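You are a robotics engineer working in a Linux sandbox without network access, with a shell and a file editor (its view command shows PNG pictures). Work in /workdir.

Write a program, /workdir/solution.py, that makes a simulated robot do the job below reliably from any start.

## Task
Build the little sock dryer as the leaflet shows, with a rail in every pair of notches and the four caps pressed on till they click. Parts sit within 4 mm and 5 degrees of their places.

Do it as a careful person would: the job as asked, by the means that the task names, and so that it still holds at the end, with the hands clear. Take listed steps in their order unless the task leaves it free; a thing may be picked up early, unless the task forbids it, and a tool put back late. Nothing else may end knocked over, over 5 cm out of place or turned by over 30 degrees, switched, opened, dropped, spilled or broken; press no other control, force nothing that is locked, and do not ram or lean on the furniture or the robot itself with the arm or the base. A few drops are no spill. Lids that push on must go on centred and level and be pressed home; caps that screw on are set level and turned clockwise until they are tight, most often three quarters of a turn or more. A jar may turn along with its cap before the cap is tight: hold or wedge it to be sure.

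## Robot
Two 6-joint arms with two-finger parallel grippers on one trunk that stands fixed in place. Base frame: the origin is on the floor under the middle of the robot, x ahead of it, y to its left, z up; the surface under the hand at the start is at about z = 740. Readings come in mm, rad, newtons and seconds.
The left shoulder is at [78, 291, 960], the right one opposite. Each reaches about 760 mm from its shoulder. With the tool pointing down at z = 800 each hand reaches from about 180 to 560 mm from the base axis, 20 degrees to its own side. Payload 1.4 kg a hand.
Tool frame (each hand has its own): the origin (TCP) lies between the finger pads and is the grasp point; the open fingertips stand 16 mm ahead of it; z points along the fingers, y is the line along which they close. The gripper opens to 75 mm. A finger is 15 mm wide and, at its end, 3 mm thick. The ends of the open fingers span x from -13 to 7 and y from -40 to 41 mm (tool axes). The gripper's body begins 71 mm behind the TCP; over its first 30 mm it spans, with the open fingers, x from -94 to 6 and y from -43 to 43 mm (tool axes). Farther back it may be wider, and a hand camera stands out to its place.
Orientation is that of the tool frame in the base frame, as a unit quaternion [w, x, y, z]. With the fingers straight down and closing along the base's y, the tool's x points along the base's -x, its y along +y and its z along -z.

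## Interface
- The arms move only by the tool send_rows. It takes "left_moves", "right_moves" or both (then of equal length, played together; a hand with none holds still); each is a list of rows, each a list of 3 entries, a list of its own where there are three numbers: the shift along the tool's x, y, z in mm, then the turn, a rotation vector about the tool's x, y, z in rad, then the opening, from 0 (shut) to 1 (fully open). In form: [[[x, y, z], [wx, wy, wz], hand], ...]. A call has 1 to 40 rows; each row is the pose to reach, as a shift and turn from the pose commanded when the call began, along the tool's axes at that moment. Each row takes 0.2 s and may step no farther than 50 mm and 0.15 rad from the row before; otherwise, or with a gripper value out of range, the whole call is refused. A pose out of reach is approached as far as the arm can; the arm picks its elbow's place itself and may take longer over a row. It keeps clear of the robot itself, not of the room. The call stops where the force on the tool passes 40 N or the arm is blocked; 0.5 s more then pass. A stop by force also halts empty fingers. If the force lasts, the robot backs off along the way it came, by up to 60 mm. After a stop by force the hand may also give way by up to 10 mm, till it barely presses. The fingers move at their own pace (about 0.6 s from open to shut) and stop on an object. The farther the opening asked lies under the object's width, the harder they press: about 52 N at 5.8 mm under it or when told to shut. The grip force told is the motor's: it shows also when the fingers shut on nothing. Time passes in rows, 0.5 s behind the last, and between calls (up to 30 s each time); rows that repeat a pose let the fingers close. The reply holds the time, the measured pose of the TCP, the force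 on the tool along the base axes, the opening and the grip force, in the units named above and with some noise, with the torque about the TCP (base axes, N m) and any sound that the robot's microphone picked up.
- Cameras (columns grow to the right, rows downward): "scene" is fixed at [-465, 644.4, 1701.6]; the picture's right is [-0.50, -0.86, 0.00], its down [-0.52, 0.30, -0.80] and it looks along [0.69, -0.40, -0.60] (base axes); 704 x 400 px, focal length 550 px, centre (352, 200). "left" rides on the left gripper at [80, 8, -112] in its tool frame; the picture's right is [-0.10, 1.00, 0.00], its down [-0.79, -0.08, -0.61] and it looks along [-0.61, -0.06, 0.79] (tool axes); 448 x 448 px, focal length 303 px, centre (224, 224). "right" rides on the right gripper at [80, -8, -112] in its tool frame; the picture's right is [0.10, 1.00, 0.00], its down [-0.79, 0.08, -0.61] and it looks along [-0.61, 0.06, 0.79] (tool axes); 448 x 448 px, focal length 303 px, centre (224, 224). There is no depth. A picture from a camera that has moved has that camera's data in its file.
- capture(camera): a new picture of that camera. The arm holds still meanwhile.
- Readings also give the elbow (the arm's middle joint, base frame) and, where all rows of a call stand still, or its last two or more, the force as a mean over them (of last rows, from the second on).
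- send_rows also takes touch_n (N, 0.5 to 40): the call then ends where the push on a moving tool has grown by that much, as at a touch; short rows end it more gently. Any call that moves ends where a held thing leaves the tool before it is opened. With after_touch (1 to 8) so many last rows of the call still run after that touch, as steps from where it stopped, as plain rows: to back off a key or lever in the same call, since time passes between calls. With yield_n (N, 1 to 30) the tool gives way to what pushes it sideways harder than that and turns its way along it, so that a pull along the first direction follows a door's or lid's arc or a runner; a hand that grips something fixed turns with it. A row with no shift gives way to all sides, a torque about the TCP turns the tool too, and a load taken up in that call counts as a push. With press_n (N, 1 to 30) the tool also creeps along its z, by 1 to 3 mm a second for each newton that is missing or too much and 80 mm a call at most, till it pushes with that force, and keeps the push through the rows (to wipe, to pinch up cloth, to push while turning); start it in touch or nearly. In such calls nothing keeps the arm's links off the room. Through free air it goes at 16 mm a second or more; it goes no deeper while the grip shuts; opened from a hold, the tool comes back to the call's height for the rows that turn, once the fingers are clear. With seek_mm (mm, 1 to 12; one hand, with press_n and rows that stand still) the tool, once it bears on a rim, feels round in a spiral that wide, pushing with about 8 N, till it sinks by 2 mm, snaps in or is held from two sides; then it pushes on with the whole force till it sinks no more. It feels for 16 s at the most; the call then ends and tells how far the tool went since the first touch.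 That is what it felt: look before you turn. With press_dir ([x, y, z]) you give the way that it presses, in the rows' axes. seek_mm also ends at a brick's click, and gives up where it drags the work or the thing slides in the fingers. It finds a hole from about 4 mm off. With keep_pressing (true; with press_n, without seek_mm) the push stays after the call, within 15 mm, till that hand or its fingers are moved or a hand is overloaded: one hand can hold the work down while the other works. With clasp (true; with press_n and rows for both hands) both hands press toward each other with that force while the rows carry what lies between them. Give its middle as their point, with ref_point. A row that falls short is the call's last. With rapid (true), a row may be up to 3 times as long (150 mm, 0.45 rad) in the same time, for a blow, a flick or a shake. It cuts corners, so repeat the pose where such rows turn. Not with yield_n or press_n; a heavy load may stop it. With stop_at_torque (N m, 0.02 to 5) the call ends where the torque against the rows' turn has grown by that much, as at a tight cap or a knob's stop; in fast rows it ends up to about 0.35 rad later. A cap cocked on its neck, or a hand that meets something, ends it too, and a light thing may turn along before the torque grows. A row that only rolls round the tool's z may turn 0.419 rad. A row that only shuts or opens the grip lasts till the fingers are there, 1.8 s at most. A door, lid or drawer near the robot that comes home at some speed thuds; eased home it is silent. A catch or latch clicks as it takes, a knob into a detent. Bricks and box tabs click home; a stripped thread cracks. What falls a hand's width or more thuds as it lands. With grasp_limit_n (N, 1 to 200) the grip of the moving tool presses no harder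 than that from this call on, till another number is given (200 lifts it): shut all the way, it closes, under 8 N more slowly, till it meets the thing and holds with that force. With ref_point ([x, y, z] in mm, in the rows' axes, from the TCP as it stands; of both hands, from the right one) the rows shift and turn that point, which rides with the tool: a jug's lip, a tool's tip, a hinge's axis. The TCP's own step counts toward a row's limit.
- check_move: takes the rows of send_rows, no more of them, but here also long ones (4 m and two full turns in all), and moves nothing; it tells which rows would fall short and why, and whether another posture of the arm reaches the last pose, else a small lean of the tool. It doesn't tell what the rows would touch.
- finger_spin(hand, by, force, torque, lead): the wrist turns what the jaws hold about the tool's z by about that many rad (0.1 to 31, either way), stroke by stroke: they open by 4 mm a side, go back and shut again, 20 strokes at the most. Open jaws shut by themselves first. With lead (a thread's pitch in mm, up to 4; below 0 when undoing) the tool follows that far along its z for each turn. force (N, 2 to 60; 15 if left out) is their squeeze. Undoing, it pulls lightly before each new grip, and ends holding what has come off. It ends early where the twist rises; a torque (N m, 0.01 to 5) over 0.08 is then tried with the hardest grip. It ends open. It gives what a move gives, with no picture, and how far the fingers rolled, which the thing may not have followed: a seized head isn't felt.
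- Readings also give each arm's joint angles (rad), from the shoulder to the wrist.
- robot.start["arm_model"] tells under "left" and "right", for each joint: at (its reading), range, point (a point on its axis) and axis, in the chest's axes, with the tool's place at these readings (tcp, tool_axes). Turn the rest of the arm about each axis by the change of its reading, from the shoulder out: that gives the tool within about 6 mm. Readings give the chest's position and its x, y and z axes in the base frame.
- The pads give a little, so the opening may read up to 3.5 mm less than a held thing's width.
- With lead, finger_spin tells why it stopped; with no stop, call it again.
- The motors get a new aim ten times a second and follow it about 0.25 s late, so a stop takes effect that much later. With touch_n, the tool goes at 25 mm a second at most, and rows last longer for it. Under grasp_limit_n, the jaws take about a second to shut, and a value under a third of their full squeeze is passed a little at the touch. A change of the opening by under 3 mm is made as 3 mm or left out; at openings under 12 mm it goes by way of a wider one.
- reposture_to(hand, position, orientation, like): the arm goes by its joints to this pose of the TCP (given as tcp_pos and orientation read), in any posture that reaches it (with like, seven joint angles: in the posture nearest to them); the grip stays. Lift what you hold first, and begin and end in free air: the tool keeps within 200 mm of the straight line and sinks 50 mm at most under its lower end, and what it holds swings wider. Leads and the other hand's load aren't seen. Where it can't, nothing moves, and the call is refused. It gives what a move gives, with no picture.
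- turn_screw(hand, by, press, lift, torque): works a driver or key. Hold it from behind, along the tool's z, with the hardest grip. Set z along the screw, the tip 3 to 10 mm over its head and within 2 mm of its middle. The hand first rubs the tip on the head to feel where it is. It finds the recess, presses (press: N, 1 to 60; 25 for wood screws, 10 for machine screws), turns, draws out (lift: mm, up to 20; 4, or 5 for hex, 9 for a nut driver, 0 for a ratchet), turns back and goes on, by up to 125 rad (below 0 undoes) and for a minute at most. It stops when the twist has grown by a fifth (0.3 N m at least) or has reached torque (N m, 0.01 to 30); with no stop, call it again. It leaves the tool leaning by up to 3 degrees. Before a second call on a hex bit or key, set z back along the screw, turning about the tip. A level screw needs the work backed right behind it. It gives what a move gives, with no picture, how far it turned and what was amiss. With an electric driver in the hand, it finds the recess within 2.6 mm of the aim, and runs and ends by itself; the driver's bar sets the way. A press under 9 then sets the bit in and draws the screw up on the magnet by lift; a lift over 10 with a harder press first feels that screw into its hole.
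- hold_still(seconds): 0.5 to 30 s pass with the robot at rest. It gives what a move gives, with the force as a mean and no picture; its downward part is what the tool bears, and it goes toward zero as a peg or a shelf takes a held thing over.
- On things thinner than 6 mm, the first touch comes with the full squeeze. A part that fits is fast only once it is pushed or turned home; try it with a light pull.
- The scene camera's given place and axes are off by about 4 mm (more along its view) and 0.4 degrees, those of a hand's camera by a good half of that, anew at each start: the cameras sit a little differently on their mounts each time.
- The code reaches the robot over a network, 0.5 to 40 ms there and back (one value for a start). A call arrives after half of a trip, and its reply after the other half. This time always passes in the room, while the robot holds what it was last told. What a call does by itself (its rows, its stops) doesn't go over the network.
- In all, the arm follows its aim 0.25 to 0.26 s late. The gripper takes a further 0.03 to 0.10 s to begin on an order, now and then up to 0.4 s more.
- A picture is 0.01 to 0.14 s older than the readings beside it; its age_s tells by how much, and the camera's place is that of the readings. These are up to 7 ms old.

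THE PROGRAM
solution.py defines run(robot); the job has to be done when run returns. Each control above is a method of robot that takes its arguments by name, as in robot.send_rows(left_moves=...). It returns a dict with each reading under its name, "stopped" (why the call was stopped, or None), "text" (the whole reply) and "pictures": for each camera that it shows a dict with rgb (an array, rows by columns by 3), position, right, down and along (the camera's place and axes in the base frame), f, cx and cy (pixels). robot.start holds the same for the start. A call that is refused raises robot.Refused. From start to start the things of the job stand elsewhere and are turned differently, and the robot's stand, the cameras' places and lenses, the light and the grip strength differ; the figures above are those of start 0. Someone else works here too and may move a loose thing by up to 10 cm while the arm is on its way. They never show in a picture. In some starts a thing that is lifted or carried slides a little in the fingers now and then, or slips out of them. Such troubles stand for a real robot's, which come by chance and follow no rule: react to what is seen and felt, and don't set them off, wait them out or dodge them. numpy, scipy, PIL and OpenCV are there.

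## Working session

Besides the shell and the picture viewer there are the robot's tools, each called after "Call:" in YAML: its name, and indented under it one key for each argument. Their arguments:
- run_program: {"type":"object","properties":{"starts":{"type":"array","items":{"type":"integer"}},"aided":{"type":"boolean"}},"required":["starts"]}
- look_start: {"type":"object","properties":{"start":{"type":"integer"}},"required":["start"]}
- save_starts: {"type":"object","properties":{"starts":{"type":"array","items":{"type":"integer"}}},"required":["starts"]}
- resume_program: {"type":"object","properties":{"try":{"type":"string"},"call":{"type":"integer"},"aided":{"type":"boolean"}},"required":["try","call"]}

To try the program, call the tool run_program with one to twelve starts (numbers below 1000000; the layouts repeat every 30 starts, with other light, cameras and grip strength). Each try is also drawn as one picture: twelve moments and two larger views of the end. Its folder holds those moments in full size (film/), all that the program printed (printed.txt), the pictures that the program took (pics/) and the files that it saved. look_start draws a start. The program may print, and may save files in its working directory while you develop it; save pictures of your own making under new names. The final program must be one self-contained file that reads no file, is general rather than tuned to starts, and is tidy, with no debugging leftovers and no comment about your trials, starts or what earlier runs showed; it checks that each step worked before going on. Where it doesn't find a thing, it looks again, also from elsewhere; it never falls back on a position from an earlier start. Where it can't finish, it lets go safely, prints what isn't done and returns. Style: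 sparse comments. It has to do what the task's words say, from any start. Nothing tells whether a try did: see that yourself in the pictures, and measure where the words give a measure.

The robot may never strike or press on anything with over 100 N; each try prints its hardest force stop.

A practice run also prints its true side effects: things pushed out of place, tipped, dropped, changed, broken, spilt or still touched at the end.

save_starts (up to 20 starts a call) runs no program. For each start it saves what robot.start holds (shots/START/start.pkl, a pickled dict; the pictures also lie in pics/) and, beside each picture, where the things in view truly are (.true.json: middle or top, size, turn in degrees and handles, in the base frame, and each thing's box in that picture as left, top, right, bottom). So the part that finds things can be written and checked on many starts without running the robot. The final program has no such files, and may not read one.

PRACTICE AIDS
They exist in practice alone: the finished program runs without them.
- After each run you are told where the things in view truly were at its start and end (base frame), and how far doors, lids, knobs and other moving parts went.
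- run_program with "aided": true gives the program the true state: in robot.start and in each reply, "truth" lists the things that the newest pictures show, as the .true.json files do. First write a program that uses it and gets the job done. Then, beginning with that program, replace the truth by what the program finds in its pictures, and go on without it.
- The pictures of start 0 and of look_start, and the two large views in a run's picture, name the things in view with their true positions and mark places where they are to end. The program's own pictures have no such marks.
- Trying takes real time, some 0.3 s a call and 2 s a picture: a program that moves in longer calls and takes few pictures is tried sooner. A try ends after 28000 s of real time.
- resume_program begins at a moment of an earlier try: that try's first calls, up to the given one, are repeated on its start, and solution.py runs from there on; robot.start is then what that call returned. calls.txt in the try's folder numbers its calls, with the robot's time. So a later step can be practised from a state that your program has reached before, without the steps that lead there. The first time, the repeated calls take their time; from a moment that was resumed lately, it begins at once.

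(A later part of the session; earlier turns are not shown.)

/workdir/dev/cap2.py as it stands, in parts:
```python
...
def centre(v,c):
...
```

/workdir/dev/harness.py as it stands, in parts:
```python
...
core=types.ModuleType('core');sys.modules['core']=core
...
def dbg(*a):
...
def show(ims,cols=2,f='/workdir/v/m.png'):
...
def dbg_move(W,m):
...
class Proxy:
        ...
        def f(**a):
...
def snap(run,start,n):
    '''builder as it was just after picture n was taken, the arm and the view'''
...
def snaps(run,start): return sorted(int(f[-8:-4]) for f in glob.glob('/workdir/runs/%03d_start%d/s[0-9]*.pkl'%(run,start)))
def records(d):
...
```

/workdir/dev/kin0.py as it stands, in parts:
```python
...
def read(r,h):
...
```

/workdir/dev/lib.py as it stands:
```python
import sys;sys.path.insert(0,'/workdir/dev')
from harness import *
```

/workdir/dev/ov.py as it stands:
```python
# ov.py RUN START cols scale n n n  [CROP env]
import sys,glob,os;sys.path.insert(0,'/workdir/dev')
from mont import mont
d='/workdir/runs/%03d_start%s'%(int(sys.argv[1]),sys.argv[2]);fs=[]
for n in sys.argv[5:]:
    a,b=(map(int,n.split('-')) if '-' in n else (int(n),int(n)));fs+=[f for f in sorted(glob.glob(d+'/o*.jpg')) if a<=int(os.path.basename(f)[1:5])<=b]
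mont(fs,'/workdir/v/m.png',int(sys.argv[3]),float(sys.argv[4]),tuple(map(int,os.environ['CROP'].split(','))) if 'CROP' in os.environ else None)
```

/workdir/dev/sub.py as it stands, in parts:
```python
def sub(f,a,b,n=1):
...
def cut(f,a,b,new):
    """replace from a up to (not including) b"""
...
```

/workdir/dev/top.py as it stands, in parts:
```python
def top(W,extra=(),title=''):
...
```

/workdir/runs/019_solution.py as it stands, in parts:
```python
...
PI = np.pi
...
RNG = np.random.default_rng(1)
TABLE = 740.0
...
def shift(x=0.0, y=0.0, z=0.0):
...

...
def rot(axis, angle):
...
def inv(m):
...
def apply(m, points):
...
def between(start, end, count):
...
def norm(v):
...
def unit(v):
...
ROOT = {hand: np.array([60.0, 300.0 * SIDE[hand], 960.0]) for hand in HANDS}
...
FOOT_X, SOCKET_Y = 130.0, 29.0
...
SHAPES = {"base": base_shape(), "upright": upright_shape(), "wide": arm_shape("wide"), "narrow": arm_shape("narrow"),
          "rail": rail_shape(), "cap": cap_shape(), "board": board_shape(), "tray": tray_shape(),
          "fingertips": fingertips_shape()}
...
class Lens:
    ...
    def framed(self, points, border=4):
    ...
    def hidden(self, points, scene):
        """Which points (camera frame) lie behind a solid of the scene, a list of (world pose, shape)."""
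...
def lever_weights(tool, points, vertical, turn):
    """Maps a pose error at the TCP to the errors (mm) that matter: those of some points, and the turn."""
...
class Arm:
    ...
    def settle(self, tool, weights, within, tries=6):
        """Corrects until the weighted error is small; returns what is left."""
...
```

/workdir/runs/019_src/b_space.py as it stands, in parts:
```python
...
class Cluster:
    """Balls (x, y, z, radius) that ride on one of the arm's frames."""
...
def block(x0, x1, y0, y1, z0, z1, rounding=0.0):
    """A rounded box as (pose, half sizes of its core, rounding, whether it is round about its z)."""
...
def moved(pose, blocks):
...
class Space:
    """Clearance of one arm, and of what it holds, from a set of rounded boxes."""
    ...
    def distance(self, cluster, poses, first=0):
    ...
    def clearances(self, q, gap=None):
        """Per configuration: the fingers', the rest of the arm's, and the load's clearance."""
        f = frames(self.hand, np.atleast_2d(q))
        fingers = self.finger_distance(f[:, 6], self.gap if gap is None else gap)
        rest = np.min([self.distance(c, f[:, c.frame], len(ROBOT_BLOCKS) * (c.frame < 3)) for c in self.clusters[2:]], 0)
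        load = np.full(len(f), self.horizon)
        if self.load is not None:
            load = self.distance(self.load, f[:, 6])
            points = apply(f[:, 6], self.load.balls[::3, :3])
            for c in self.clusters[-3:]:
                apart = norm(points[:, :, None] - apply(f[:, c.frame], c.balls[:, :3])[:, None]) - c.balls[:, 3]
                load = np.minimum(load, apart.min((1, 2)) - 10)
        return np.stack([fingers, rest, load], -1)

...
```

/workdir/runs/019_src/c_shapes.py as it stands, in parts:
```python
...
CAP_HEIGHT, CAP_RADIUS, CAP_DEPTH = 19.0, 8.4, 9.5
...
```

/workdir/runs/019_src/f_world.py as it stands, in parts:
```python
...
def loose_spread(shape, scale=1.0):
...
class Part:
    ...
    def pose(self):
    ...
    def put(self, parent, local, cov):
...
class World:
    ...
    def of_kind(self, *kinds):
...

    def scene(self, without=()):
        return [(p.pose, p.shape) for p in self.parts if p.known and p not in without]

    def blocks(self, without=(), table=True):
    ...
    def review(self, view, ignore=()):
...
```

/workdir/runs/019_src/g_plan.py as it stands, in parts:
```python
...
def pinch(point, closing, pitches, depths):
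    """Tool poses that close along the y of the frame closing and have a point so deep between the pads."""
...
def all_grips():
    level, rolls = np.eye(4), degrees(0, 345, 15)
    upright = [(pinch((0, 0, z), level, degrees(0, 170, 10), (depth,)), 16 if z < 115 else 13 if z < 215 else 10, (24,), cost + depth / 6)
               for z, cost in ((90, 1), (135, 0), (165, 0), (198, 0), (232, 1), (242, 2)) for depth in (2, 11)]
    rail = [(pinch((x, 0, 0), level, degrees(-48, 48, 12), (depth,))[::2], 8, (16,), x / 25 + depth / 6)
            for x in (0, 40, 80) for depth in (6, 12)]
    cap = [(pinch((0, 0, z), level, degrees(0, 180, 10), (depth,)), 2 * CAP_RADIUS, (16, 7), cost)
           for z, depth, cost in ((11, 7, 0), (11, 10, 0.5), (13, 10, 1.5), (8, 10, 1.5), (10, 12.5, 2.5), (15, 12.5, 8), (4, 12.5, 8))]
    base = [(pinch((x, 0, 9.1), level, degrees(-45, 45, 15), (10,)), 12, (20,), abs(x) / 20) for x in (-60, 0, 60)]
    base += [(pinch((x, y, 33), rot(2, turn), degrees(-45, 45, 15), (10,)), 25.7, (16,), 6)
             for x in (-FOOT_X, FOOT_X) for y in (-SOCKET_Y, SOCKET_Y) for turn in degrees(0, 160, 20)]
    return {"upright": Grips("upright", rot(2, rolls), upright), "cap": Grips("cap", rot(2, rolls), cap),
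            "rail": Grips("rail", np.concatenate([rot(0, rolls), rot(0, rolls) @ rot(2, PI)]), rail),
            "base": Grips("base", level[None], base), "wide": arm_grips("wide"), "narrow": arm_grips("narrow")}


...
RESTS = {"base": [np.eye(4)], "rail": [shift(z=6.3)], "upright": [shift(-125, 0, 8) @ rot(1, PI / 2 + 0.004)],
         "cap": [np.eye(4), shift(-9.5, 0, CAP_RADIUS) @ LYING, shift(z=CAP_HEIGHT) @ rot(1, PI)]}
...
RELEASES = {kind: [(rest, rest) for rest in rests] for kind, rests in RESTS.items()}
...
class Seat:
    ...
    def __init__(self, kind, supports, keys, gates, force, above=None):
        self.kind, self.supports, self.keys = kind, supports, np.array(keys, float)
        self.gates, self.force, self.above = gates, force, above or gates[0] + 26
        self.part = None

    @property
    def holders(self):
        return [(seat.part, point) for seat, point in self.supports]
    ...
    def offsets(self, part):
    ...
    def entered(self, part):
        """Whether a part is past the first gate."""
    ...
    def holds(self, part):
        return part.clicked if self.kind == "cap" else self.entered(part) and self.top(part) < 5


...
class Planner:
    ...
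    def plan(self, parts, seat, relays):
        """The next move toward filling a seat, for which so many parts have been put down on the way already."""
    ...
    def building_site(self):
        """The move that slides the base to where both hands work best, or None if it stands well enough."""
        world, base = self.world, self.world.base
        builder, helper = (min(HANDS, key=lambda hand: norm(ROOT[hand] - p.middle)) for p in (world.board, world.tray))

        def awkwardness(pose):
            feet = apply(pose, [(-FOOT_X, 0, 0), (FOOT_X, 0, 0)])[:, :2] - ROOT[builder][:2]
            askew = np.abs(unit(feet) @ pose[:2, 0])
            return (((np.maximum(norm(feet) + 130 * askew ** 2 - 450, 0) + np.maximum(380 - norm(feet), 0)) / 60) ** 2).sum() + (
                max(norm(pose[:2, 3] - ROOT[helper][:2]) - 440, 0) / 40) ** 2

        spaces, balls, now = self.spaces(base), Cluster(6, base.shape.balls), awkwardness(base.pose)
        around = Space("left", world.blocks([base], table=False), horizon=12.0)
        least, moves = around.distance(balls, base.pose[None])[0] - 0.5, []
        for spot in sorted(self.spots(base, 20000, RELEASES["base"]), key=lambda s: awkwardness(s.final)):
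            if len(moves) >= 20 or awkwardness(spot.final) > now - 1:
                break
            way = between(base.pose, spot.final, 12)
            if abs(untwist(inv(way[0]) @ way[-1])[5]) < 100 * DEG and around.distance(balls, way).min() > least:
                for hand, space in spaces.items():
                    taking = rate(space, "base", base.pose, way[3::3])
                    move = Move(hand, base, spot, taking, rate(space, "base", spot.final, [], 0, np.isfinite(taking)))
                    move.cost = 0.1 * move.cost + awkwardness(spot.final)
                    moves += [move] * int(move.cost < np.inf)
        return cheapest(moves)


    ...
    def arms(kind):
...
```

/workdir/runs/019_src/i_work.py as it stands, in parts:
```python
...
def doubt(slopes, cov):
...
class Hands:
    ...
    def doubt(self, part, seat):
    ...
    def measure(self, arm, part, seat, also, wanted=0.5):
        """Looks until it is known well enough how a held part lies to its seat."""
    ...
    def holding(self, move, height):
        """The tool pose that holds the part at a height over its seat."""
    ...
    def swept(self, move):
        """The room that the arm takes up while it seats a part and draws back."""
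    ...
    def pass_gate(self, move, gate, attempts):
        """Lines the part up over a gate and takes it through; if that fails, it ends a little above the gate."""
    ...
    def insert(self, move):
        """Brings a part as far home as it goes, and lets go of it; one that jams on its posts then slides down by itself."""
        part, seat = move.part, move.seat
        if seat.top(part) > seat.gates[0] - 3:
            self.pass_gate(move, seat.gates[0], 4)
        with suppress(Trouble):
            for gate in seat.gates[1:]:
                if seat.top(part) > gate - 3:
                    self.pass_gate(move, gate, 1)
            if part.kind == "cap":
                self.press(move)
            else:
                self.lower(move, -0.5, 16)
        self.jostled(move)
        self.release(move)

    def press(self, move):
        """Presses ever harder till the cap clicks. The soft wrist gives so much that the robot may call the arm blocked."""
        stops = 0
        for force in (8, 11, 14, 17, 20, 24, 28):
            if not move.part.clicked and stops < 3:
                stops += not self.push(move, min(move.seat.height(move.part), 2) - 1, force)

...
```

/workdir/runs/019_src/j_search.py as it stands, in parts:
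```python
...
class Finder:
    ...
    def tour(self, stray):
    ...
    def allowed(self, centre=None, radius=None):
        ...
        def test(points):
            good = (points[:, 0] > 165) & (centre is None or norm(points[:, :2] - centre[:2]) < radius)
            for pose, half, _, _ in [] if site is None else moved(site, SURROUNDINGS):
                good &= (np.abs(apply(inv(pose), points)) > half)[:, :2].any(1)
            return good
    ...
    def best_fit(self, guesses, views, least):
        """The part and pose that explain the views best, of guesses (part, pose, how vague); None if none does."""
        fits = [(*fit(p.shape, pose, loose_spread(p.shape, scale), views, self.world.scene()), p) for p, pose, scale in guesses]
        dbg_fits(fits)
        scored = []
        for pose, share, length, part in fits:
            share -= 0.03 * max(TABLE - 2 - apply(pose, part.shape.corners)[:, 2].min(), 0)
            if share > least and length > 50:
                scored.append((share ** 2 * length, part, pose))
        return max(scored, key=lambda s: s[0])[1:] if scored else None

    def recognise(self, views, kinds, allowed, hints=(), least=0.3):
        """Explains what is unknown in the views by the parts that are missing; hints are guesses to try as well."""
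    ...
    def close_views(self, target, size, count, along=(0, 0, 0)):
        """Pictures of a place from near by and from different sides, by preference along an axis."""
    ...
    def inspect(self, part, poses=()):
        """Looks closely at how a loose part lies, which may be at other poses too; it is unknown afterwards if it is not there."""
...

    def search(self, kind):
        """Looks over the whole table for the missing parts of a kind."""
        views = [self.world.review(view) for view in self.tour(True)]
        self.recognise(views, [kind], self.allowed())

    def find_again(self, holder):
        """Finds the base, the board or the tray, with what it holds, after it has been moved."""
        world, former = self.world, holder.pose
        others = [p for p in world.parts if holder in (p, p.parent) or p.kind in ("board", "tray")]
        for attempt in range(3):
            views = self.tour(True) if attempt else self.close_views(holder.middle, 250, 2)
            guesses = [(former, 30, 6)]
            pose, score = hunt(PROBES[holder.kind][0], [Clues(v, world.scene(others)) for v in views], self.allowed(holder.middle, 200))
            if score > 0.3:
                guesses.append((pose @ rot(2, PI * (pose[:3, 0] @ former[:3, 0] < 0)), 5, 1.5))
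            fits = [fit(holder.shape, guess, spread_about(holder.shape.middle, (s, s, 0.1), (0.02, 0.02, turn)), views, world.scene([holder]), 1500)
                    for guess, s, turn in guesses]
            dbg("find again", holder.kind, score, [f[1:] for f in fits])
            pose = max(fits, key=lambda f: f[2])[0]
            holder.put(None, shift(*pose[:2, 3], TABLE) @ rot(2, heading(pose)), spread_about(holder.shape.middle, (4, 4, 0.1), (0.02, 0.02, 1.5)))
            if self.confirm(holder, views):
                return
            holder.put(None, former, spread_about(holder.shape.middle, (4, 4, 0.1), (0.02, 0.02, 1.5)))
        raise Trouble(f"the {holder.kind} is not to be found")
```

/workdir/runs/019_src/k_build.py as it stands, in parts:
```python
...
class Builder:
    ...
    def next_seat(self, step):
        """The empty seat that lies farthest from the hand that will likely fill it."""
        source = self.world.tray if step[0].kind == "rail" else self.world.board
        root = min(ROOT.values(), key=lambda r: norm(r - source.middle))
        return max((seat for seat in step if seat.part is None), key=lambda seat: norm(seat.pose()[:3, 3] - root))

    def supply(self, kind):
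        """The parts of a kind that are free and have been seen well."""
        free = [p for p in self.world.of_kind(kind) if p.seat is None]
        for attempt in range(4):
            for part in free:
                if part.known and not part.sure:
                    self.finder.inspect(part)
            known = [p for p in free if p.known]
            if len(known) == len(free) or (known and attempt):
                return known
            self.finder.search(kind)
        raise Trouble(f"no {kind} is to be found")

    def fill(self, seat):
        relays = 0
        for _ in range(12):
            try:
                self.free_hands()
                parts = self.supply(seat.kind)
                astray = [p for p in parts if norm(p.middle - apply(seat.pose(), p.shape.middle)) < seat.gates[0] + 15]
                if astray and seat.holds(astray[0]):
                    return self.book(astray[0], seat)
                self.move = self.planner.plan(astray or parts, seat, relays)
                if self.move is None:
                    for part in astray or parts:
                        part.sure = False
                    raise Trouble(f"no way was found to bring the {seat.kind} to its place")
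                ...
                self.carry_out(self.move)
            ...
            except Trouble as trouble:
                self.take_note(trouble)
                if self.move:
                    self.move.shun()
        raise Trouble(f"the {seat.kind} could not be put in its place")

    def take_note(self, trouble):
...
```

```bash
cd /workdir && for f in runs/017_start*/log.txt runs/015_start*/log.txt; do echo -n "$(basename $(dirname $f)): "; awk '/MOVE/{w="";p=($4~/^wi/&&$5!="RELAY");for(i=1;i<NF;i++){if($i=="w")w=$(i+1); if($i=="tilt")t=$(i+1)}; if(p) printf " | %s w%s %s",$1,w,t} p&&/STUCK/{printf " S%d",$3} /thud/{printf " THUD"} p&&/TROUBLE/{printf " T%s",$1}' $f | cut -c1-220; echo; done; sed -n '/^def arm_shape/,/^def rail_shape/p' src/c_shapes.py; grep -n -A8 "^def upright_shape" src/c_shapes.py
```

```text
017_start10:  | [196] w10 52>52 | [237] w12 48>48

017_start12:  | [156] w12 48>48 | [196] w12 48>48

017_start17:  | [192] w12 48>48 | [227] w12 42>42 S100

017_start25:  | [164] w12 42>42 | [202] w12 24>24

017_start28:  | [189] w26 30>90 | [237] w10 26>26 S100 S100 S100 S100

017_start3:  | [183] w10 39>39 | [221] w10 26>26

017_start5:  | [176] w10 52>52 | [218] w12 45>48 S100 S100

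017_start7:  | [168] w12 42>42 S100 S100 S100 S100 T[224] S100 S100 S100 S100 | [291] w12 42>42

017_start8:  THUD | [207] w12 42>42

017_start9:  | [183] w12 42>42 | [247] w12 30>30 S100

015_start10:  THUD THUD

015_start12: 
015_start2:  | [224] w12 48>48 | [264] w12 48>48

015_start3:  | [155] w10 39>39 | [194] w10 26>26

015_start4:  | [279] w10 39>39 | [318] w10 26>26

015_start6:  | [544] w12 48>48 | [582] w12 48>48

015_start7: 
015_start9: 
def arm_shape(kind):
    half, notches, top = ARM_HALF[kind], list(NOTCHES[kind]), ARM_HEIGHT
    solids, rims = [box(-half, half, -5.9, 5.9, 0, NOTCH_FLOOR, BLUE)], []
    blocks = [block(-half, half, -6, 6, 0, NOTCH_FLOOR, 1)]
    for a, b in zip([None] + notches, notches + [None]):
        outline = [(-half, top), (-half, NOTCH_FLOOR)] if a is None else [(a + 6.8, top), (a + 4.42, 21.5), (a + 4.42, NOTCH_FLOOR)]
        outline += [(half, NOTCH_FLOOR), (half, top)] if b is None else [(b - 4.42, NOTCH_FLOOR), (b - 4.42, 21.5), (b - 6.8, top)]
        solids.append(Solid([[(x, y, z) for x, z in outline] for y in (-5.9, 5.9)], BLUE))
        blocks.append(block(outline[1][0], outline[-2][0], -6, 6, 0, top, 1))
    balls = [beads((6 - half, 0, z), (half - 6, 0, z), 6, int(half / 5)) for z in (6, 20)]
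    for x in (-SOCKET_Y, SOCKET_Y):
        solids.append(lathe([(11.35, 0), (11.35, top)], BLUE, (x, 0)))
        rims.append((6.6 if kind == "wide" else 5.1, top, (x, 0), 1))
        blocks.append(stud(x, 0, 11.5, 0, top))
        balls.append([(x, 0, 13, 12)])
    return Shape(solids, rims, blocks, np.vstack(balls), 2.5)


def rail_shape():
107:def upright_shape():
108-    low, high, top = SHOULDER["wide"], SHOULDER["narrow"], UPRIGHT_LENGTH
109-    solids = [lathe([(7, 0), (8, 1), (8, low)], WHITE), lathe([(6.55, low - 1), (6.55, high)], WHITE),
110-              lathe([(5.05, high - 1), (5.05, top - 1.5), (3.55, top)], WHITE)]
111-    sections = ((8, 0, low), (6.5, low, high), (5, high, top))
112-    blocks = [stud(0, 0, r, z0, z1) for r, z0, z1 in sections]
113-    balls = [beads((0, 0, z0 + r), (0, 0, z1 - r), r, int((z1 - z0) / 9)) for r, z0, z1 in sections]
114-    return Shape(solids, (), blocks, np.vstack(balls))
115-
```

```bash
cd /workdir && W=170 dev/lg 018 43 213 236 | grep -v "see [lr]" ; W=170 dev/lg 018 53 224 262 | grep -v "see [lr]" | grep -v guess
```

```text
[213] guess wide 0.99/1597 [343. 77.5 752.9] [ 0. -0. 1.] yaw -7
[213] guess wide 0.99/1597 [343. 77.4 752.8] [ 0. -0. 1.] yaw -7
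[213] guess wide 0.99/1602 [343.2 77.9 753.2] [ 0. -0. 1.] yaw -7
[213] guess wide 0.63/1026 [343. 78.3 754. ] [ 0. 1. -0.] yaw 172
[213] guess wide 0.80/1235 [343.3 78.4 753.6] [ 0. 0. -1.] yaw -7
[213] guess wide 0.99/1597 [343. 77.5 752.8] [ 0. -0. 1.] yaw -7
[213] guess wide 0.81/1240 [343. 77.3 752.6] [ 0. 0. -1.] yaw -7
[213] MOVE left wi0 cost 12.8 w 10 tilt 46>46 at [-104.2 -10.3 28.6] to [313. 208.1 863. ]
[214] travel left 4 clear 23
[224] take at [-1.1 0.3 -1. -0.1 0.5 -0.2]
[225] gap 8.5 9.6
[226] travel left 5 clear 25
[227] STOPPED stopped in row 6 (left hand): the held thing left the tool; the commanded pose is now the measured one
[227] REPLY stopped in row 6 (left hand) the held thing left the tool; the commanded pose is now the measured one
[227] TROUBLE the wide slipped out of the fingers
[227] DROPPED
[229] travel left 2 clear 35
[231] travel left 5 clear 29
[233] travel left 2 clear 26
[235] guess wide 0.05/80 [351.3 93.8 753.1] [ 0. -0.1 1. ] yaw -170
[235] guess wide 0.37/628 [362. 73.2 755.9] [-0. 0.1 1. ] yaw 179
[235] guess wide 0.06/64 [337. 106.3 905.1] [-0. 0. 1.] yaw -174
[235] guess wide 0.25/424 [344.4 67.8 749.9] [-0. -0.1 1. ] yaw -5
[235] guess wide 0.36/614 [361.9 73.9 756.5] [0. 0. 1.] yaw -1
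[235] guess wide 0.97/1701 [360.8 68.1 751.9] [-0. 1. -0.] yaw -1
[235] guess wide 0.50/787 [362. 73.5 754.4] [ 0. 0. -1.] yaw -1
[235] guess wide 0.98/1703 [360.8 68.1 751.9] [-0. 1. -0.] yaw -1
[235] guess wide 0.76/1358 [360.7 68.2 752. ] [-0. -1. 0.] yaw -1
[235] MOVE right wi0 cost 8.6 w 26 tilt 20>90 at [-76.9 10.3 13. ] to [313. 208. 862.8]
[229] take at [-0.4 -0.4 1.1 -0.2 -0.4 0.6]
[230] gap 0.0 9.6
[232] TROUBLE the wide was not gripped
[233] travel right 2 clear 21
[235] travel right 2 clear 39
[237] travel right 2 clear 40
[239] MOVE right wi1 RELAY cost 30.3 w 26 tilt 37>40 at [-69.7 6.1 13. ] to [ 562.8 -416.4 751.4]
[240] travel right 2 clear 21
[247] take at [-2.7 -0.3 -1.1 -0. -0.2 0.2]
[248] gap 25.5 26.0
[249] STOPPED stopped in row 7 (right hand): the held thing left the tool; the commanded pose is now the measured one
[249] REPLY stopped in row 7 (right hand) the held thing left the tool; the commanded pose is now the measured one
[249] TROUBLE the wide slipped out of the fingers
[249] DROPPED
[251] travel right 2 clear 17
[253] travel right 2 clear 36
[255] travel left 2 clear 40
[257] travel right 4 clear 22
[259] MOVE left wi1 RELAY cost 42.4 w 26 tilt 26>30 at [100.8 9.9 13. ] to [493.9 152.5 751.4]
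[260] travel right 2 clear 40
[261] travel left 5 clear 23
```

```bash
cd /workdir && grep -E "^\[22[4-7]\]" runs/018_start43/log.txt | cut -c1-100 | head -3; tail -n +1 runs/018_start43/calls.txt | sed -n '224,229p' | cut -c1-150; python3 - <<'E'
exec(open('/workdir/dev/lib.py').read())
for st,a,b in((43,223,229),(53,246,251)):
    R=records('/workdir/runs/018_start%d'%st)
    for n,k,args,r in R[a:b]:
        h='left' if 'left_moves' in args else 'right'
        if k=='send_rows': print(st,n,len(args[h+'_moves']),r[h+'_tcp_pos'],r[h+'_finger_gap'],r[h+'_grip_force'],r[h+'_contact_force'],r.get('heard'),np.array(args[h+'_moves'][-1][0]))
E
ls runs/018_start43/o02[0-3]* runs/018_start53/o02[2-5]* | xargs -n1 basename | tr '\n' ' '; python3 dev/ov.py 18 53 3 0.5 215-257
```

```text
[224] take at [-1.1  0.3 -1.  -0.1  0.5 -0.2]
[225] gap 8.5 9.6
[226] travel left 5 clear 25
224 523.0 s send_rows
225 524.1 s send_rows
226 526.1 s send_rows
227 528.7 s send_rows
228 529.8 s reposture_to
229 531.1 s send_rows
43 223 2 [444.4, 80.3, 768.5] 13.9 0.0 [1.0, 0.5, 0.1] None [-2.9 -2.4 -0.8]
43 224 2 [444.8, 80.7, 768.5] 13.9 0.1 [1.0, -0.5, 0.0] None [ 2.9  0.5 -1.2]
43 225 2 [444.5, 80.9, 768.5] 8.5 51.1 [-1.0, -0.1, 0.9] None [0. 0. 0.]
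43 226 7 [442.5, 81.1, 794.2] 8.5 50.5 [-0.4, 1.0, -2.4] None [-30.9   4.7 -28. ]
43 227 26 [448.5, 131.0, 903.3] 0.0 39.0 [0.7, -0.2, -0.9] None [ -31.4 -121.1 -317.9]
53 246 2 [655.9, -80.8, 770.9] 42.1 0.0 [-0.1, 1.1, 0.3] None [-0.   2.3 -1. ]
53 247 2 [655.8, -80.8, 770.8] 42.1 0.0 [-0.4, -0.7, 0.4] None [ 1.6  0.3 -0.5]
53 248 2 [650.2, -67.7, 771.0] 25.5 51.0 [-1.0, 2.6, -0.3] None [ 0.  0. -0.]
53 249 7 [647.3, -66.0, 794.4] 0.0 39.4 [-0.7, 0.5, -2.1] None [-38.1  14.6 -32.2]
o0200.jpg o0209.jpg o0211.jpg o0213.jpg o0217.jpg o0231.jpg o0233.jpg o0235.jpg o0220.jpg o0223.jpg o0235.jpg o0237.jpg o0239.jpg o0242.jpg o0253.jpg o0255.jpg o0259.jpg 
```

View /workdir/v/m.png

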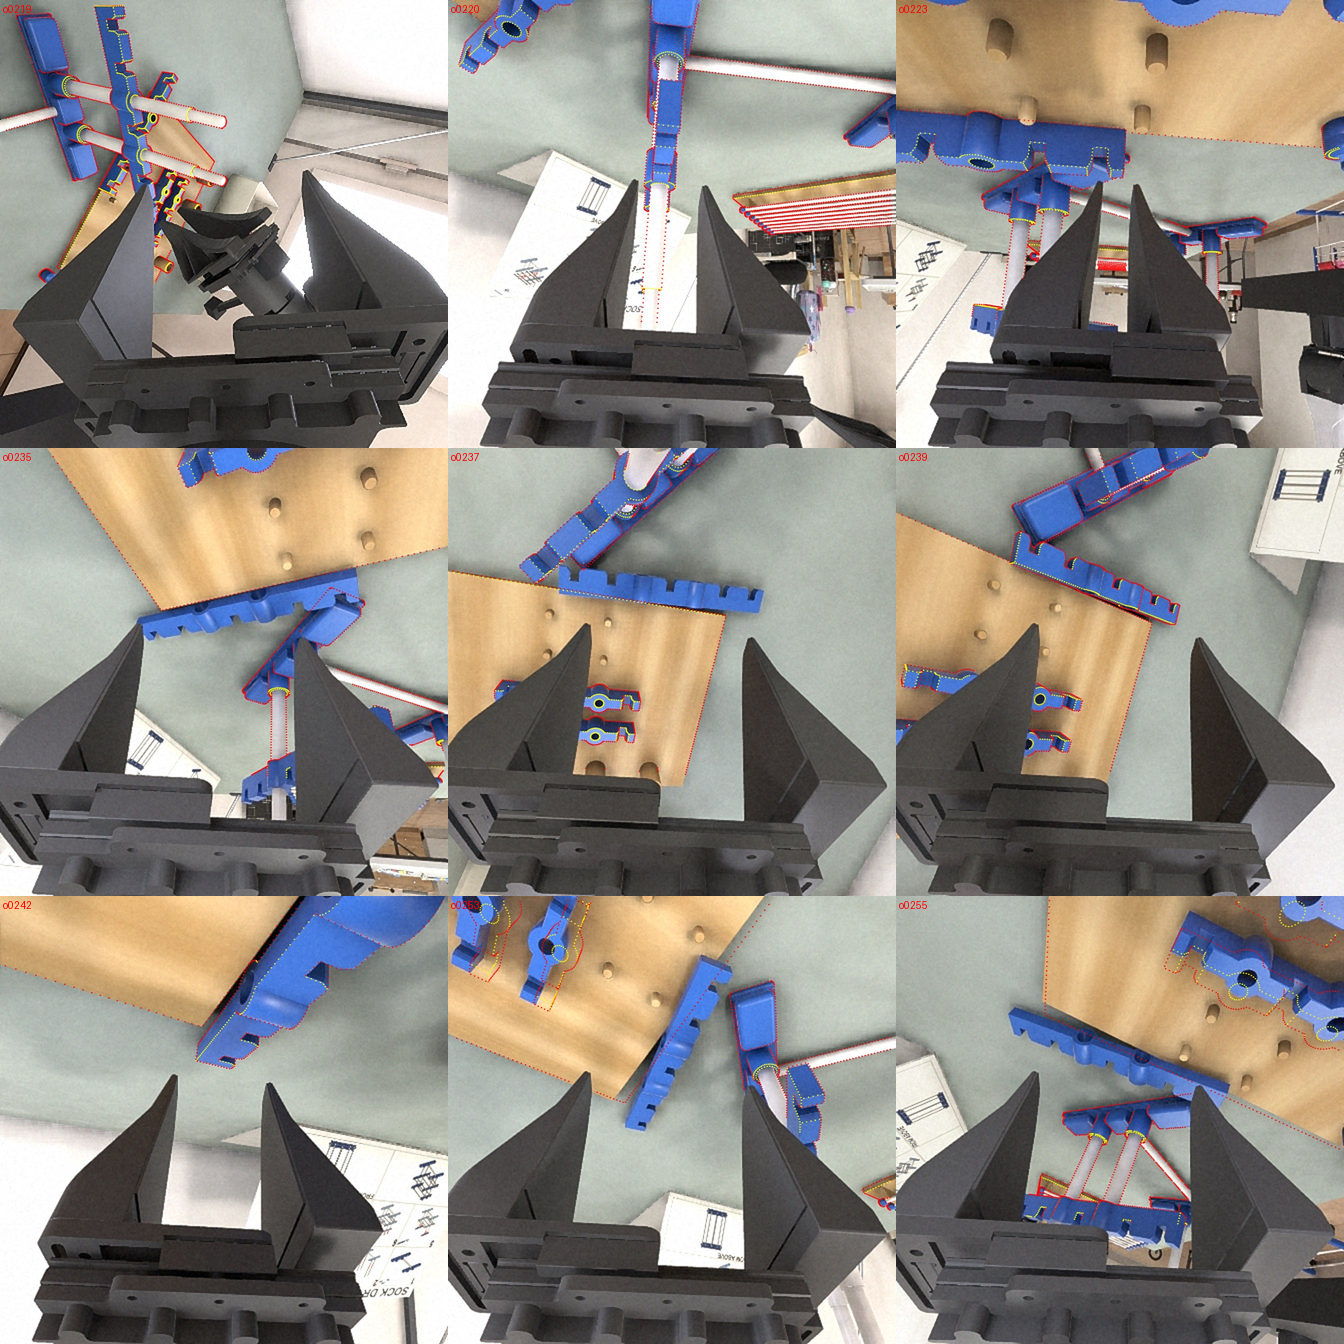

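```bash
cd /workdir && cat dev/top.py | head -12; cat > /tmp/a.py <<'E'
exec(open('/workdir/dev/lib.py').read())
exec(open('/workdir/dev/top.py').read())
ims=[]
for st in (53,43,54,49):
    ns=snaps(18,st)
    for n in (ns[8],[n for n in ns if n<140][-1]):
        B,_,_=snap(18,st,n);ims.append(top(B.world))
print(ims[0].shape);show([cv2.resize(i,None,fx=330/i.shape[1],fy=330/i.shape[1],interpolation=cv2.INTER_AREA) for i in ims],4)
E
python3 /tmp/a.py; for s in 41 43 44 46 48 49 50 51 53 54; do grep -h -E "MOVE .* ba0|slid" runs/018_start$s/log.txt | sed -E 's/.*cost ([0-9.]+).*/c\1/; s/.*slid//' | tr -s ' ' | tr '\n' ' ' | cut -c1-200; echo; done
```

```text
def top(W,extra=(),title=''):
    im=np.full((560,400,3),255,np.uint8);f=lambda p:np.c_[(p[:,0]-0)*.5,280-p[:,1]*.5].astype(int)
    for pose,half,r,_ in ROBOT_BLOCKS+W.blocks(table=False):
        c=np.array([(a,b,d) for a in(-1,1) for b in(-1,1) for d in(-1,1)])*(half+r);P=apply(pose,c);z=P[:,2].max()
        cv2.polylines(im,[cv2.convexHull(f(P))],True,(0,0,0) if z<800 else (0,0,255) if z<950 else (255,0,0))
    cv2.line(im,(int(W.front_edge/2),0),(int(W.front_edge/2),560),(0,160,0))
    for p in W.of_kind('cap'):
        if p.known: cv2.putText(im,name(W,p)[2],tuple(f(p.middle[None])[0]+(4,4)),0,.5,(200,0,200))
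    for e in extra: cv2.circle(im,tuple(f(np.array([e]))[0]),3,(0,160,0),-1)
    cv2.putText(im,title,(100,15),0,.5,(0,0,0));return im
(560, 400, 3)
c9.6  [-10.1 -13.9 0.4 -2.9 1.5 -4.2] c9.5  [-7.1 -4.5 0.1 -0.9 1.1 -3.8] 

c9.2  [-12.9 -7.2 0. -1.7 2.1 -4.2] 

c1.6  [-15.5 -5. 0.4 -1.1 2.9 -3.7] 

c11.5  [-10.3 -15.1 -1.6 -2.5 1.6 -1.3] 

c10.0  [-16.2 -15.8 0.6 -2.8 2.8 -1.6] c9.7  [-15.6 -9.6 0.2 -2. 3.1 -0.4] 

c18.8  [-18.7 -13.1 1. -1.6 3.6 1.5] c19.5  [-18.6 -3.6 0.2 -0.6 3.8 -0.7] c17.8  [ 2.9 4.5 0.5 0.8 -0.6 2.1] 

c6.3  [21.8 10.5 -0.5 1.3 -4.5 1.3] c5.5  [11. 6.9 0.4 0.8 -2.3 3.4] 

c15.5  [17.8 11.8 0.7 1.5 -3.6 1.9] c14.9  [13.7 -1.4 -0.7 -0.2 -2.9 2.2] c14.4  [ 8.9 1.3 0.1 0.1 -2. 3.2] 

c8.8  [ 0.9 16.2 0.1 1.5 -0. 1.6] c8.6  [ 3.6 7. 0.1 0.7 -1. -2.1] c8.7  [-3.7 -0.5 1.3 0.4 1.1 -2.9] 

c9.5 c11.4  [16.4 7.6 0.2 1.4 -3.4 0.6] c8.4  [ 6.4 14.2 -0.1 2.1 -1.4 1. ] 
```

View /workdir/v/m.png

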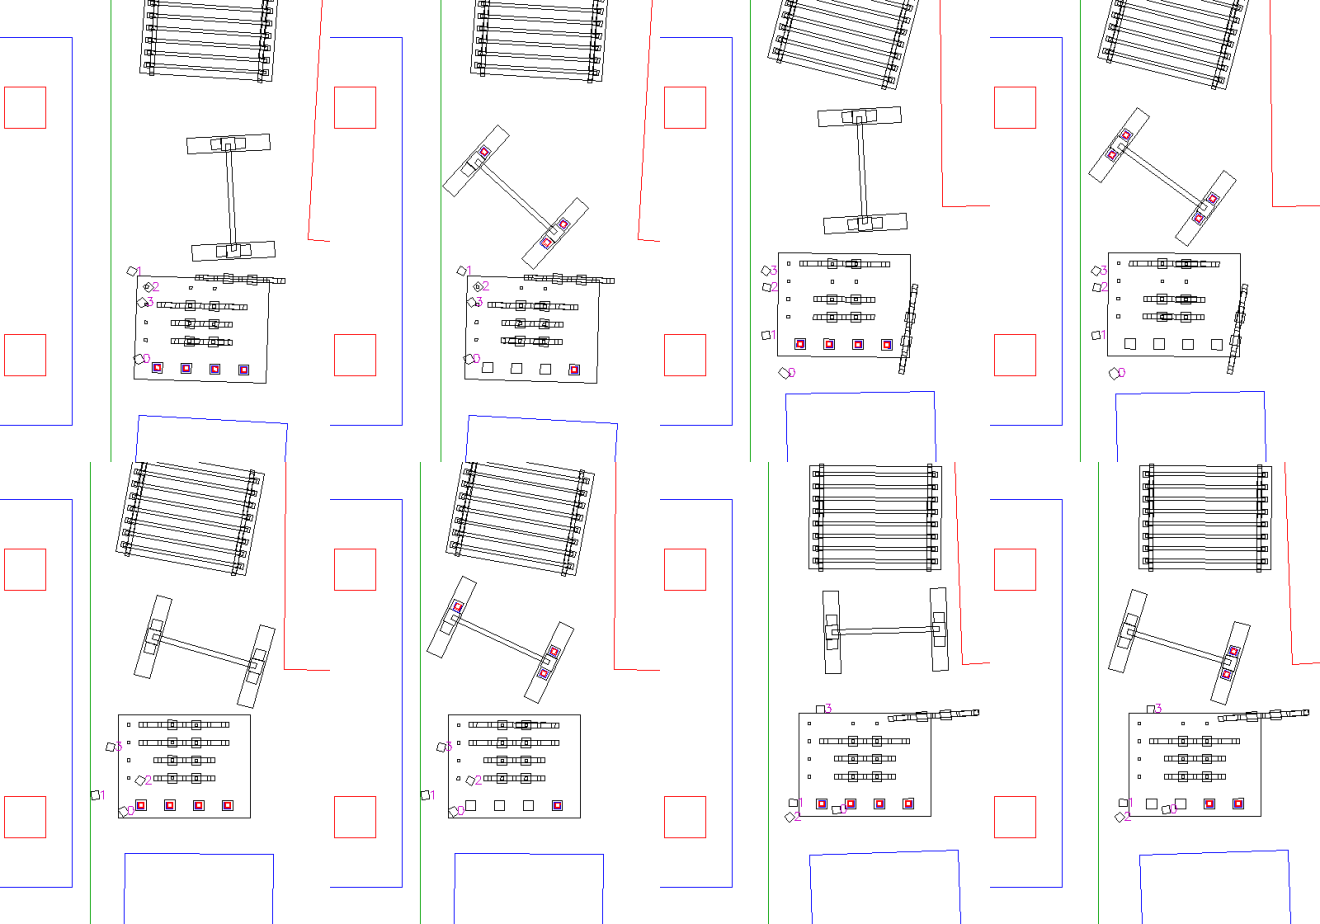

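```bash
cd /workdir && grep -n "ROBOT_BLOCKS" src/*.py | cut -c1-170; cat dev/sub.py; cat dev/p2.py | head -50
```

```text
src/b_space.py:67:ROBOT_BLOCKS = [block(-110, 175, -470, 470, 700, 884, 5), block(-110, -20, -45, 45, 800, 1800, 45)]
src/b_space.py:68:ROBOT_BLOCKS += [block(10, 110, y - 50, y + 50, 800, 1010, 50) for y in (-300, 300)]
src/b_space.py:77:        poses, self.half, self.rounding, self.round = map(np.array, zip(*ROBOT_BLOCKS, *blocks))
src/b_space.py:108:        rest = np.min([self.distance(c, f[:, c.frame], len(ROBOT_BLOCKS) * (c.frame < 3)) for c in self.clusters[2:]], 0)
src/f_world.py:131:                (np.eye(4), block_shape(links[:4] + links[5:] + ROBOT_BLOCKS[:1]))]
src/g_plan.py:20:        space, first = Space("left", SHAPES[kind].blocks), len(ROBOT_BLOCKS)
src/g_plan.py:36:        apart = [self.space.finger_distance(self.tools @ nudge @ shift(z=-back), self.opening, len(ROBOT_BLOCKS)) for back in (0, 8, 20)]
src/h_find.py:21:            apart = Space("left", moved(pose, shape.blocks)).distance(Cluster(6, [0, 0, 0, 0]), shift_by(outside), len(ROBOT_BLOCKS))
def sub(f,a,b,n=1):
    f='/workdir/src/'+f if '/' not in f else f
    s=open(f).read();assert a in s,(f,a);open(f,'w').write(s.replace(a,b) if n==0 else s.replace(a,b,n))
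def cut(f,a,b,new):
    """replace from a up to (not including) b"""
    f='/workdir/src/'+f if '/' not in f else f
    s=open(f).read();i=s.index(a);j=len(s) if b is None else s.index(b,i+1);open(f,'w').write(s[:i]+new+s[j:])
exec(open('/workdir/dev/lib.py').read());exec(open('/workdir/dev/seed.py').read())
def desc(m,t):
    a=m.part.pose@m.from_twin@m.grip;b=m.seat.pose()@m.to_twin@m.grip;ti=lambda x:np.degrees(np.arccos(-x[2,2]))
    return '%s%s%s%.0f(w%.0f,%.0f>%.0f)'%(m.part.kind[0],m.hand[0].upper(),'~' if isinstance(m.seat,Spot) else '',m.cost,m.width,ti(a),ti(b))
for n in map(int,sys.argv[1:]):
    class Rb: start=pickle.load(open(f'/workdir/shots/{n}/start.pkl','rb'))
    W=World(Rb);seed(W,n);P=Planner(W);t=time.time();out=[]
    for k in range(2):
        m=P.building_site()
        if m: out.append(desc(m,t));W.base.put(None,m.seat.pose(),0)
    out.append('base %s %.0f |'%(W.base.pose[:2,3].round(),heading(W.base.pose)/DEG))
    for seat in [s for st in leaflet(W.base) for s in st]:
        parts=[p for p in W.of_kind(seat.kind) if p.seat is None]
        for k in range(4):
            m=P.plan(parts,seat,k)
            if m is None: break
            out.append(desc(m,t))if m.cost>14 or m.seat is not seat else 0;m.part.put(None,getattr(m.seat,'rest',m.seat.pose()),0)
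            if m.seat is seat: break
        if m is None or m.seat is not seat: out.append('FAIL-'+seat.kind);seat.part=parts[0];parts[0].put(None,seat.pose(),0)
        else: seat.part=m.part
        seat.part.seat=seat
    print(n,'%.0fs'%(time.time()-t),' '.join(out),flush=True)
```

```bash
cd /workdir && cat > /tmp/e.py <<'E'
exec(open('/workdir/dev/sub.py').read())
cut('b_space.py','ROBOT_BLOCKS = [','ROBOT_BLOCKS +=','''PLATFORM = block(-110, 156, -470, 470, 815, 871)
# the robot keeps all but its cameras well away from the platform that it stands on
ROBOT_BLOCKS = [block(-110, 175, -470, 470, 797, 886, 18), PLATFORM, block(-110, -20, -45, 45, 800, 1800, 45)]
''')
sub('b_space.py','''        rest = np.min([self.distance(c, f[:, c.frame], len(ROBOT_BLOCKS) * (c.frame < 3)) for c in self.clusters[2:]], 0)
''','''        firsts = 0, 1, 0, 0, len(ROBOT_BLOCKS), len(ROBOT_BLOCKS)
        rest = np.min([self.distance(c, f[:, c.frame], first) for c, first in zip(self.clusters[2:], firsts)], 0)
''')
sub('b_space.py','load = self.distance(self.load, f[:, 6])','load = self.distance(self.load, f[:, 6], 1)')
sub('f_world.py','links[5:] + ROBOT_BLOCKS[:1]','links[5:] + [PLATFORM]')
sub('j_search.py','''            good = (points[:, 0] > 165) & (centre is None''','''            good = (points[:, 0] > 150) & (points[:, 0] < 850) & (centre is None''')
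sub('j_search.py','share > least and length > 50','share > least and length > min(2 * part.shape.size, 50)')
cut('j_search.py','    def search(self, kind):','    def find_again','''    def blind_spots(self, views):
        """Points just over the table that none of the views shows well."""
        points = np.stack(np.meshgrid(np.arange(170, 720, 25), np.arange(-500, 650, 25), TABLE + 20), -1).reshape(-1, 3)
        points, scene = points[self.allowed()(points)], self.world.scene(self.world.of_kind("board", "tray"))
        for view in views:
            seen = apply(inv(view.pose), points)
            points = points[~view.framed(seen, 25) | (norm(seen) > 650) | view.hidden(seen, scene)]
        return points

    def search(self, kind):
        """Looks over the whole table for the missing parts of a kind, then into the places not seen so far."""
        world = self.world
        views = [world.review(view) for view in self.tour(True)]
        self.recognise(views, [kind], self.allowed())
        for _ in range(5):
            spots = self.blind_spots(views)
            if all(part.known for part in world.of_kind(kind)) or not len(spots):
                return
            target = spots[np.argmin(norm(spots - world.source(kind).middle) + RNG.uniform(0, 300, len(spots)))]
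            dbg("blind", len(spots), target)
            views += self.close_views(target, 170, 1)
            self.recognise(views, [kind], self.allowed())

''')
sub('f_world.py','''    def scene(self, without=()):''','''    def source(self, kind):
        return self.tray if kind == "rail" else self.board

    def scene(self, without=()):''')
sub('k_build.py','''        source = self.world.tray if step[0].kind == "rail" else self.world.board
        root = min(ROOT.values(), key=lambda r: norm(r - source.middle))
''','''        root = min(ROOT.values(), key=lambda r: norm(r - self.world.source(step[0].kind).middle))
''')
cut('k_build.py','        for attempt in range(4):\n            for part in free:','    def fill','''        for attempt in range(6):
            if attempt:
                self.finder.search(kind)
            for part in free:
                if part.known and not part.sure:
                    self.finder.inspect(part)
            known = [p for p in free if p.known]
            if len(known) == len(free) or (known and attempt):
                break
        return known

''')
sub('k_build.py','''                parts = self.supply(seat.kind)
''','''                parts = self.supply(seat.kind)
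                if not parts:
                    break
''')
sub('k_build.py','''                self.take_note(trouble)
                if self.move:
''','''                self.take_note(trouble)
                seat.leeway += 0.3
                if self.move:
''')
sub('g_plan.py','''        self.part = None

    @property
    def holders''','''        self.part, self.leeway = None, 2.4 if kind == "rail" else 4.0

    @property
    def holders''')
sub('g_plan.py','''        return part.clicked if self.kind == "cap" else self.entered(part) and self.top(part) < 5
''','''        if self.kind == "cap":
            return part.clicked
        return self.entered(part) and self.top(part) < 5 and abs(self.offsets(part)[:, 0].mean()) < self.leeway
''')
sub('i_work.py','''                    self.pass_gate(move, gate, 1)
            if part.kind == "cap":
                self.press(move)
            else:
''','''                    self.pass_gate(move, gate, 2)
            if part.kind == "rail":
                self.centre(move)
            if part.kind == "cap":
                self.press(move)
            else:
''')
sub('i_work.py','''    def press(self, move):''','''    def centre(self, move):
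        """Evens out a rail's overhang just above the floor of its notches."""
        arm, part, seat = self.arms[move.hand], move.part, move.seat
        if self.doubt(part, seat) > 1.1:
            self.measure(arm, part, seat, self.swept(move))
        hover = self.holding(move, 3.5)
        left = arm.settle(hover, lever_weights(hover, apply(part.pose, seat.keys), 0.25, 10), 0.7, 3)
        dbg("centre %.2f" % left, seat.misfit(part))

    def press(self, move):''')
cut('g_plan.py','        def awkwardness(pose):','            way = between(base.pose, spot.final, 12)','''        balls, strays = Cluster(6, base.shape.balls), [p for p in world.of_kind("wide", "narrow", "cap") if p.known and p.parent is None]
        crowd = Space("left", [b for p in strays for b in moved(p.pose, p.shape.blocks)], horizon=45.0)

        def awkwardness(pose):
            feet = apply(pose, [(-FOOT_X, 0, 0), (FOOT_X, 0, 0)])[:, :2] - ROOT[builder][:2]
            askew = np.abs(unit(feet) @ pose[:2, 0])
            return norm(np.r_[(np.maximum(norm(feet) + 130 * askew ** 2 - 450, 0) + np.maximum(380 - norm(feet), 0)) / 60,
                              max(norm(pose[:2, 3] - ROOT[helper][:2]) - 440, 0) / 40,
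                              (45 - crowd.distance(balls, pose[None], len(ROBOT_BLOCKS))) / 18]) ** 2

        spaces, now = self.spaces(base), awkwardness(base.pose)
        around = Space("left", world.blocks([base], table=False), horizon=12.0)
        least, moves = around.distance(balls, base.pose[None])[0] - 0.5, []
        for spot in sorted(self.spots(base, 20000, RELEASES["base"]), key=lambda s: awkwardness(s.final)):
            if len(moves) >= 20 or awkwardness(spot.final) > 0.87 * now - 1:
                break
''')
E
python3 /tmp/e.py && python3 dev/lint.py; cat > /tmp/a.py <<'E'
exec(open('/workdir/dev/lib.py').read())
print(SHAPES['cap'].size)
B,arm,view=snap(18,44,699);W=B.world
for s in sum(B.steps,[]): s.leeway=3
cap=[c for c in W.of_kind('cap') if not c.known][0]
seat=[s for s in B.steps[4] if s.part is None][0]
for x,yaw,rest in((174,-0.2,1),(174,1.5,1),(174,3,1),(174,0,0),(166,0,0),(185,0.8,1),(185,1.5,1)):
    cap.put(None,shift(x,-148,TABLE)@rot(2,yaw)@RESTS['cap'][rest],loose_spread(cap.shape))
    t=time.time();m=B.planner.plan([cap],seat,0);print(x,yaw,rest,'%.0fs'%(time.time()-t),end=' ')
    core.dbg_move(W,m) if m else print(None)
E
python3 /tmp/a.py
```

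```text
undefined hand in top
undefined y in top
undefined kind in top
undefined rests in top
undefined rest in top
undefined pitch in top
undefined height in top
undefined x in top
undefined rows in top
unused x0 in arm_blocks
unused z0 in arm_blocks
unused z1 in arm_blocks
unused layer in pillow
unused y in arm_shape
unused inner in hand_shape
unused rings in fingertips_shape
unused m in block_shape
unused x in block_shape
unused y in block_shape
unused reach in fit
unused level in arm_grips
unused across in arm_grips
unused along in arm_grips
undefined self in top
undefined part in top
unused blocks in spaces
unused some in takings
unused lifted in takings
unused tries in plan
unused keys in arms
unused gates in arms
unused tops in rails
unused middle in turn_cap
unused point_slopes in misfit_slopes
unused rise in misfit_slopes
unused slopes in watch
unused parts in watch
unused scene in clues
unused world in anchor
unused scene in close_views
unused world in inspect
unused others in find_again
attrs? {'reduceat', 'Refused', 'misfit', 'capture'}
unused set()
12.506995035303268
174 -0.2 1 1s [699] MOVE right ca0  cost 9.3 w 17 tilt 30>60 at [ 7.   7.  13.8] to [290.3 106.2 990.1]
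174 1.5 1 27s None
174 3 1 4s [699] MOVE right ca0 RELAY cost 23.1 w 17 tilt 30>5 at [-9.9  0.   8.2] to [ 277.8 -329.1  766.6]
174 0 0 1s [699] MOVE left ca0  cost 6.7 w 17 tilt 30>30 at [ 1.4  2.5 20.9] to [290.3 106.2 990.1]
166 0 0 6s [699] MOVE left ca0 RELAY cost 22.0 w 17 tilt 40>40 at [ 1.6 -5.9 21.2] to [235.6 440.7 740. ]
185 0.8 1 1s [699] MOVE left ca0  cost 12.6 w 17 tilt 30>60 at [ 5.   8.6 13.8] to [290.3 106.2 990.1]
185 1.5 1 25s [699] MOVE right ca0 RELAY cost 30.6 w 17 tilt 31>10 at [-12.7   0.   10.3] to [ 520.4 -275.5  759.4]
```

```bash
cd /workdir && cat > /tmp/e.py <<'E'
exec(open('/workdir/dev/sub.py').read())
sub('g_plan.py','''    base = [(pinch((x, 0, 9.1)''','''    cap.append((pinch((0, 0, CAP_HEIGHT / 2), rot(0, PI / 2), (0,), (9, 12)), CAP_HEIGHT, (14, 7), 8))
    base = [(pinch((x, 0, 9.1)''')
E
python3 /tmp/e.py; grep -n "CAP_HEIGHT" src/c_shapes.py | head -2; sed -i 's/for x,yaw,rest in.*/for x,yaw,rest in((174,1.5,1),(174,2.2,1),(170,0,2)):/' /tmp/a.py; python3 /tmp/a.py; (python3 dev/p2.py 0 2 4 6 8 10 12 14 16 18 20 22 24 26 28 > /tmp/p2a.txt 2>&1 & python3 dev/p2.py 31 3 5 7 9 11 13 15 17 19 21 23 25 27 29 > /tmp/p2b.txt 2>&1; wait) ; cat /tmp/p2a.txt /tmp/p2b.txt | cut -c1-210
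```

```text
87:CAP_HEIGHT, CAP_RADIUS, CAP_DEPTH = 19.0, 8.4, 9.5
143:    solid = lathe([(8.1, 0), (CAP_RADIUS, 9), (CAP_RADIUS, 15.7), (5.4, CAP_HEIGHT)], BLUE)
12.506995035303268
174 1.5 1 3s [699] MOVE right ca0 RELAY cost 32.3 w 19 tilt 30>15 at [-10.9   5.5   9.5] to [ 578.8 -301.1  748.4]
174 2.2 1 12s [699] MOVE left ca0 RELAY cost 240.8 w 19 tilt 30>15 at [-12.2  -0.7   9.5] to [210.6 -77.8 748.4]
170 0 2 5s [699] MOVE left ca0 RELAY cost 236.8 w 17 tilt 40>25 at [-4.5  0.  -1.3] to [521.2 173.8 755.6]
Still running in the background as job /tmp/bash_jobs.1000/bbb06c55143d (pid 29028).
```

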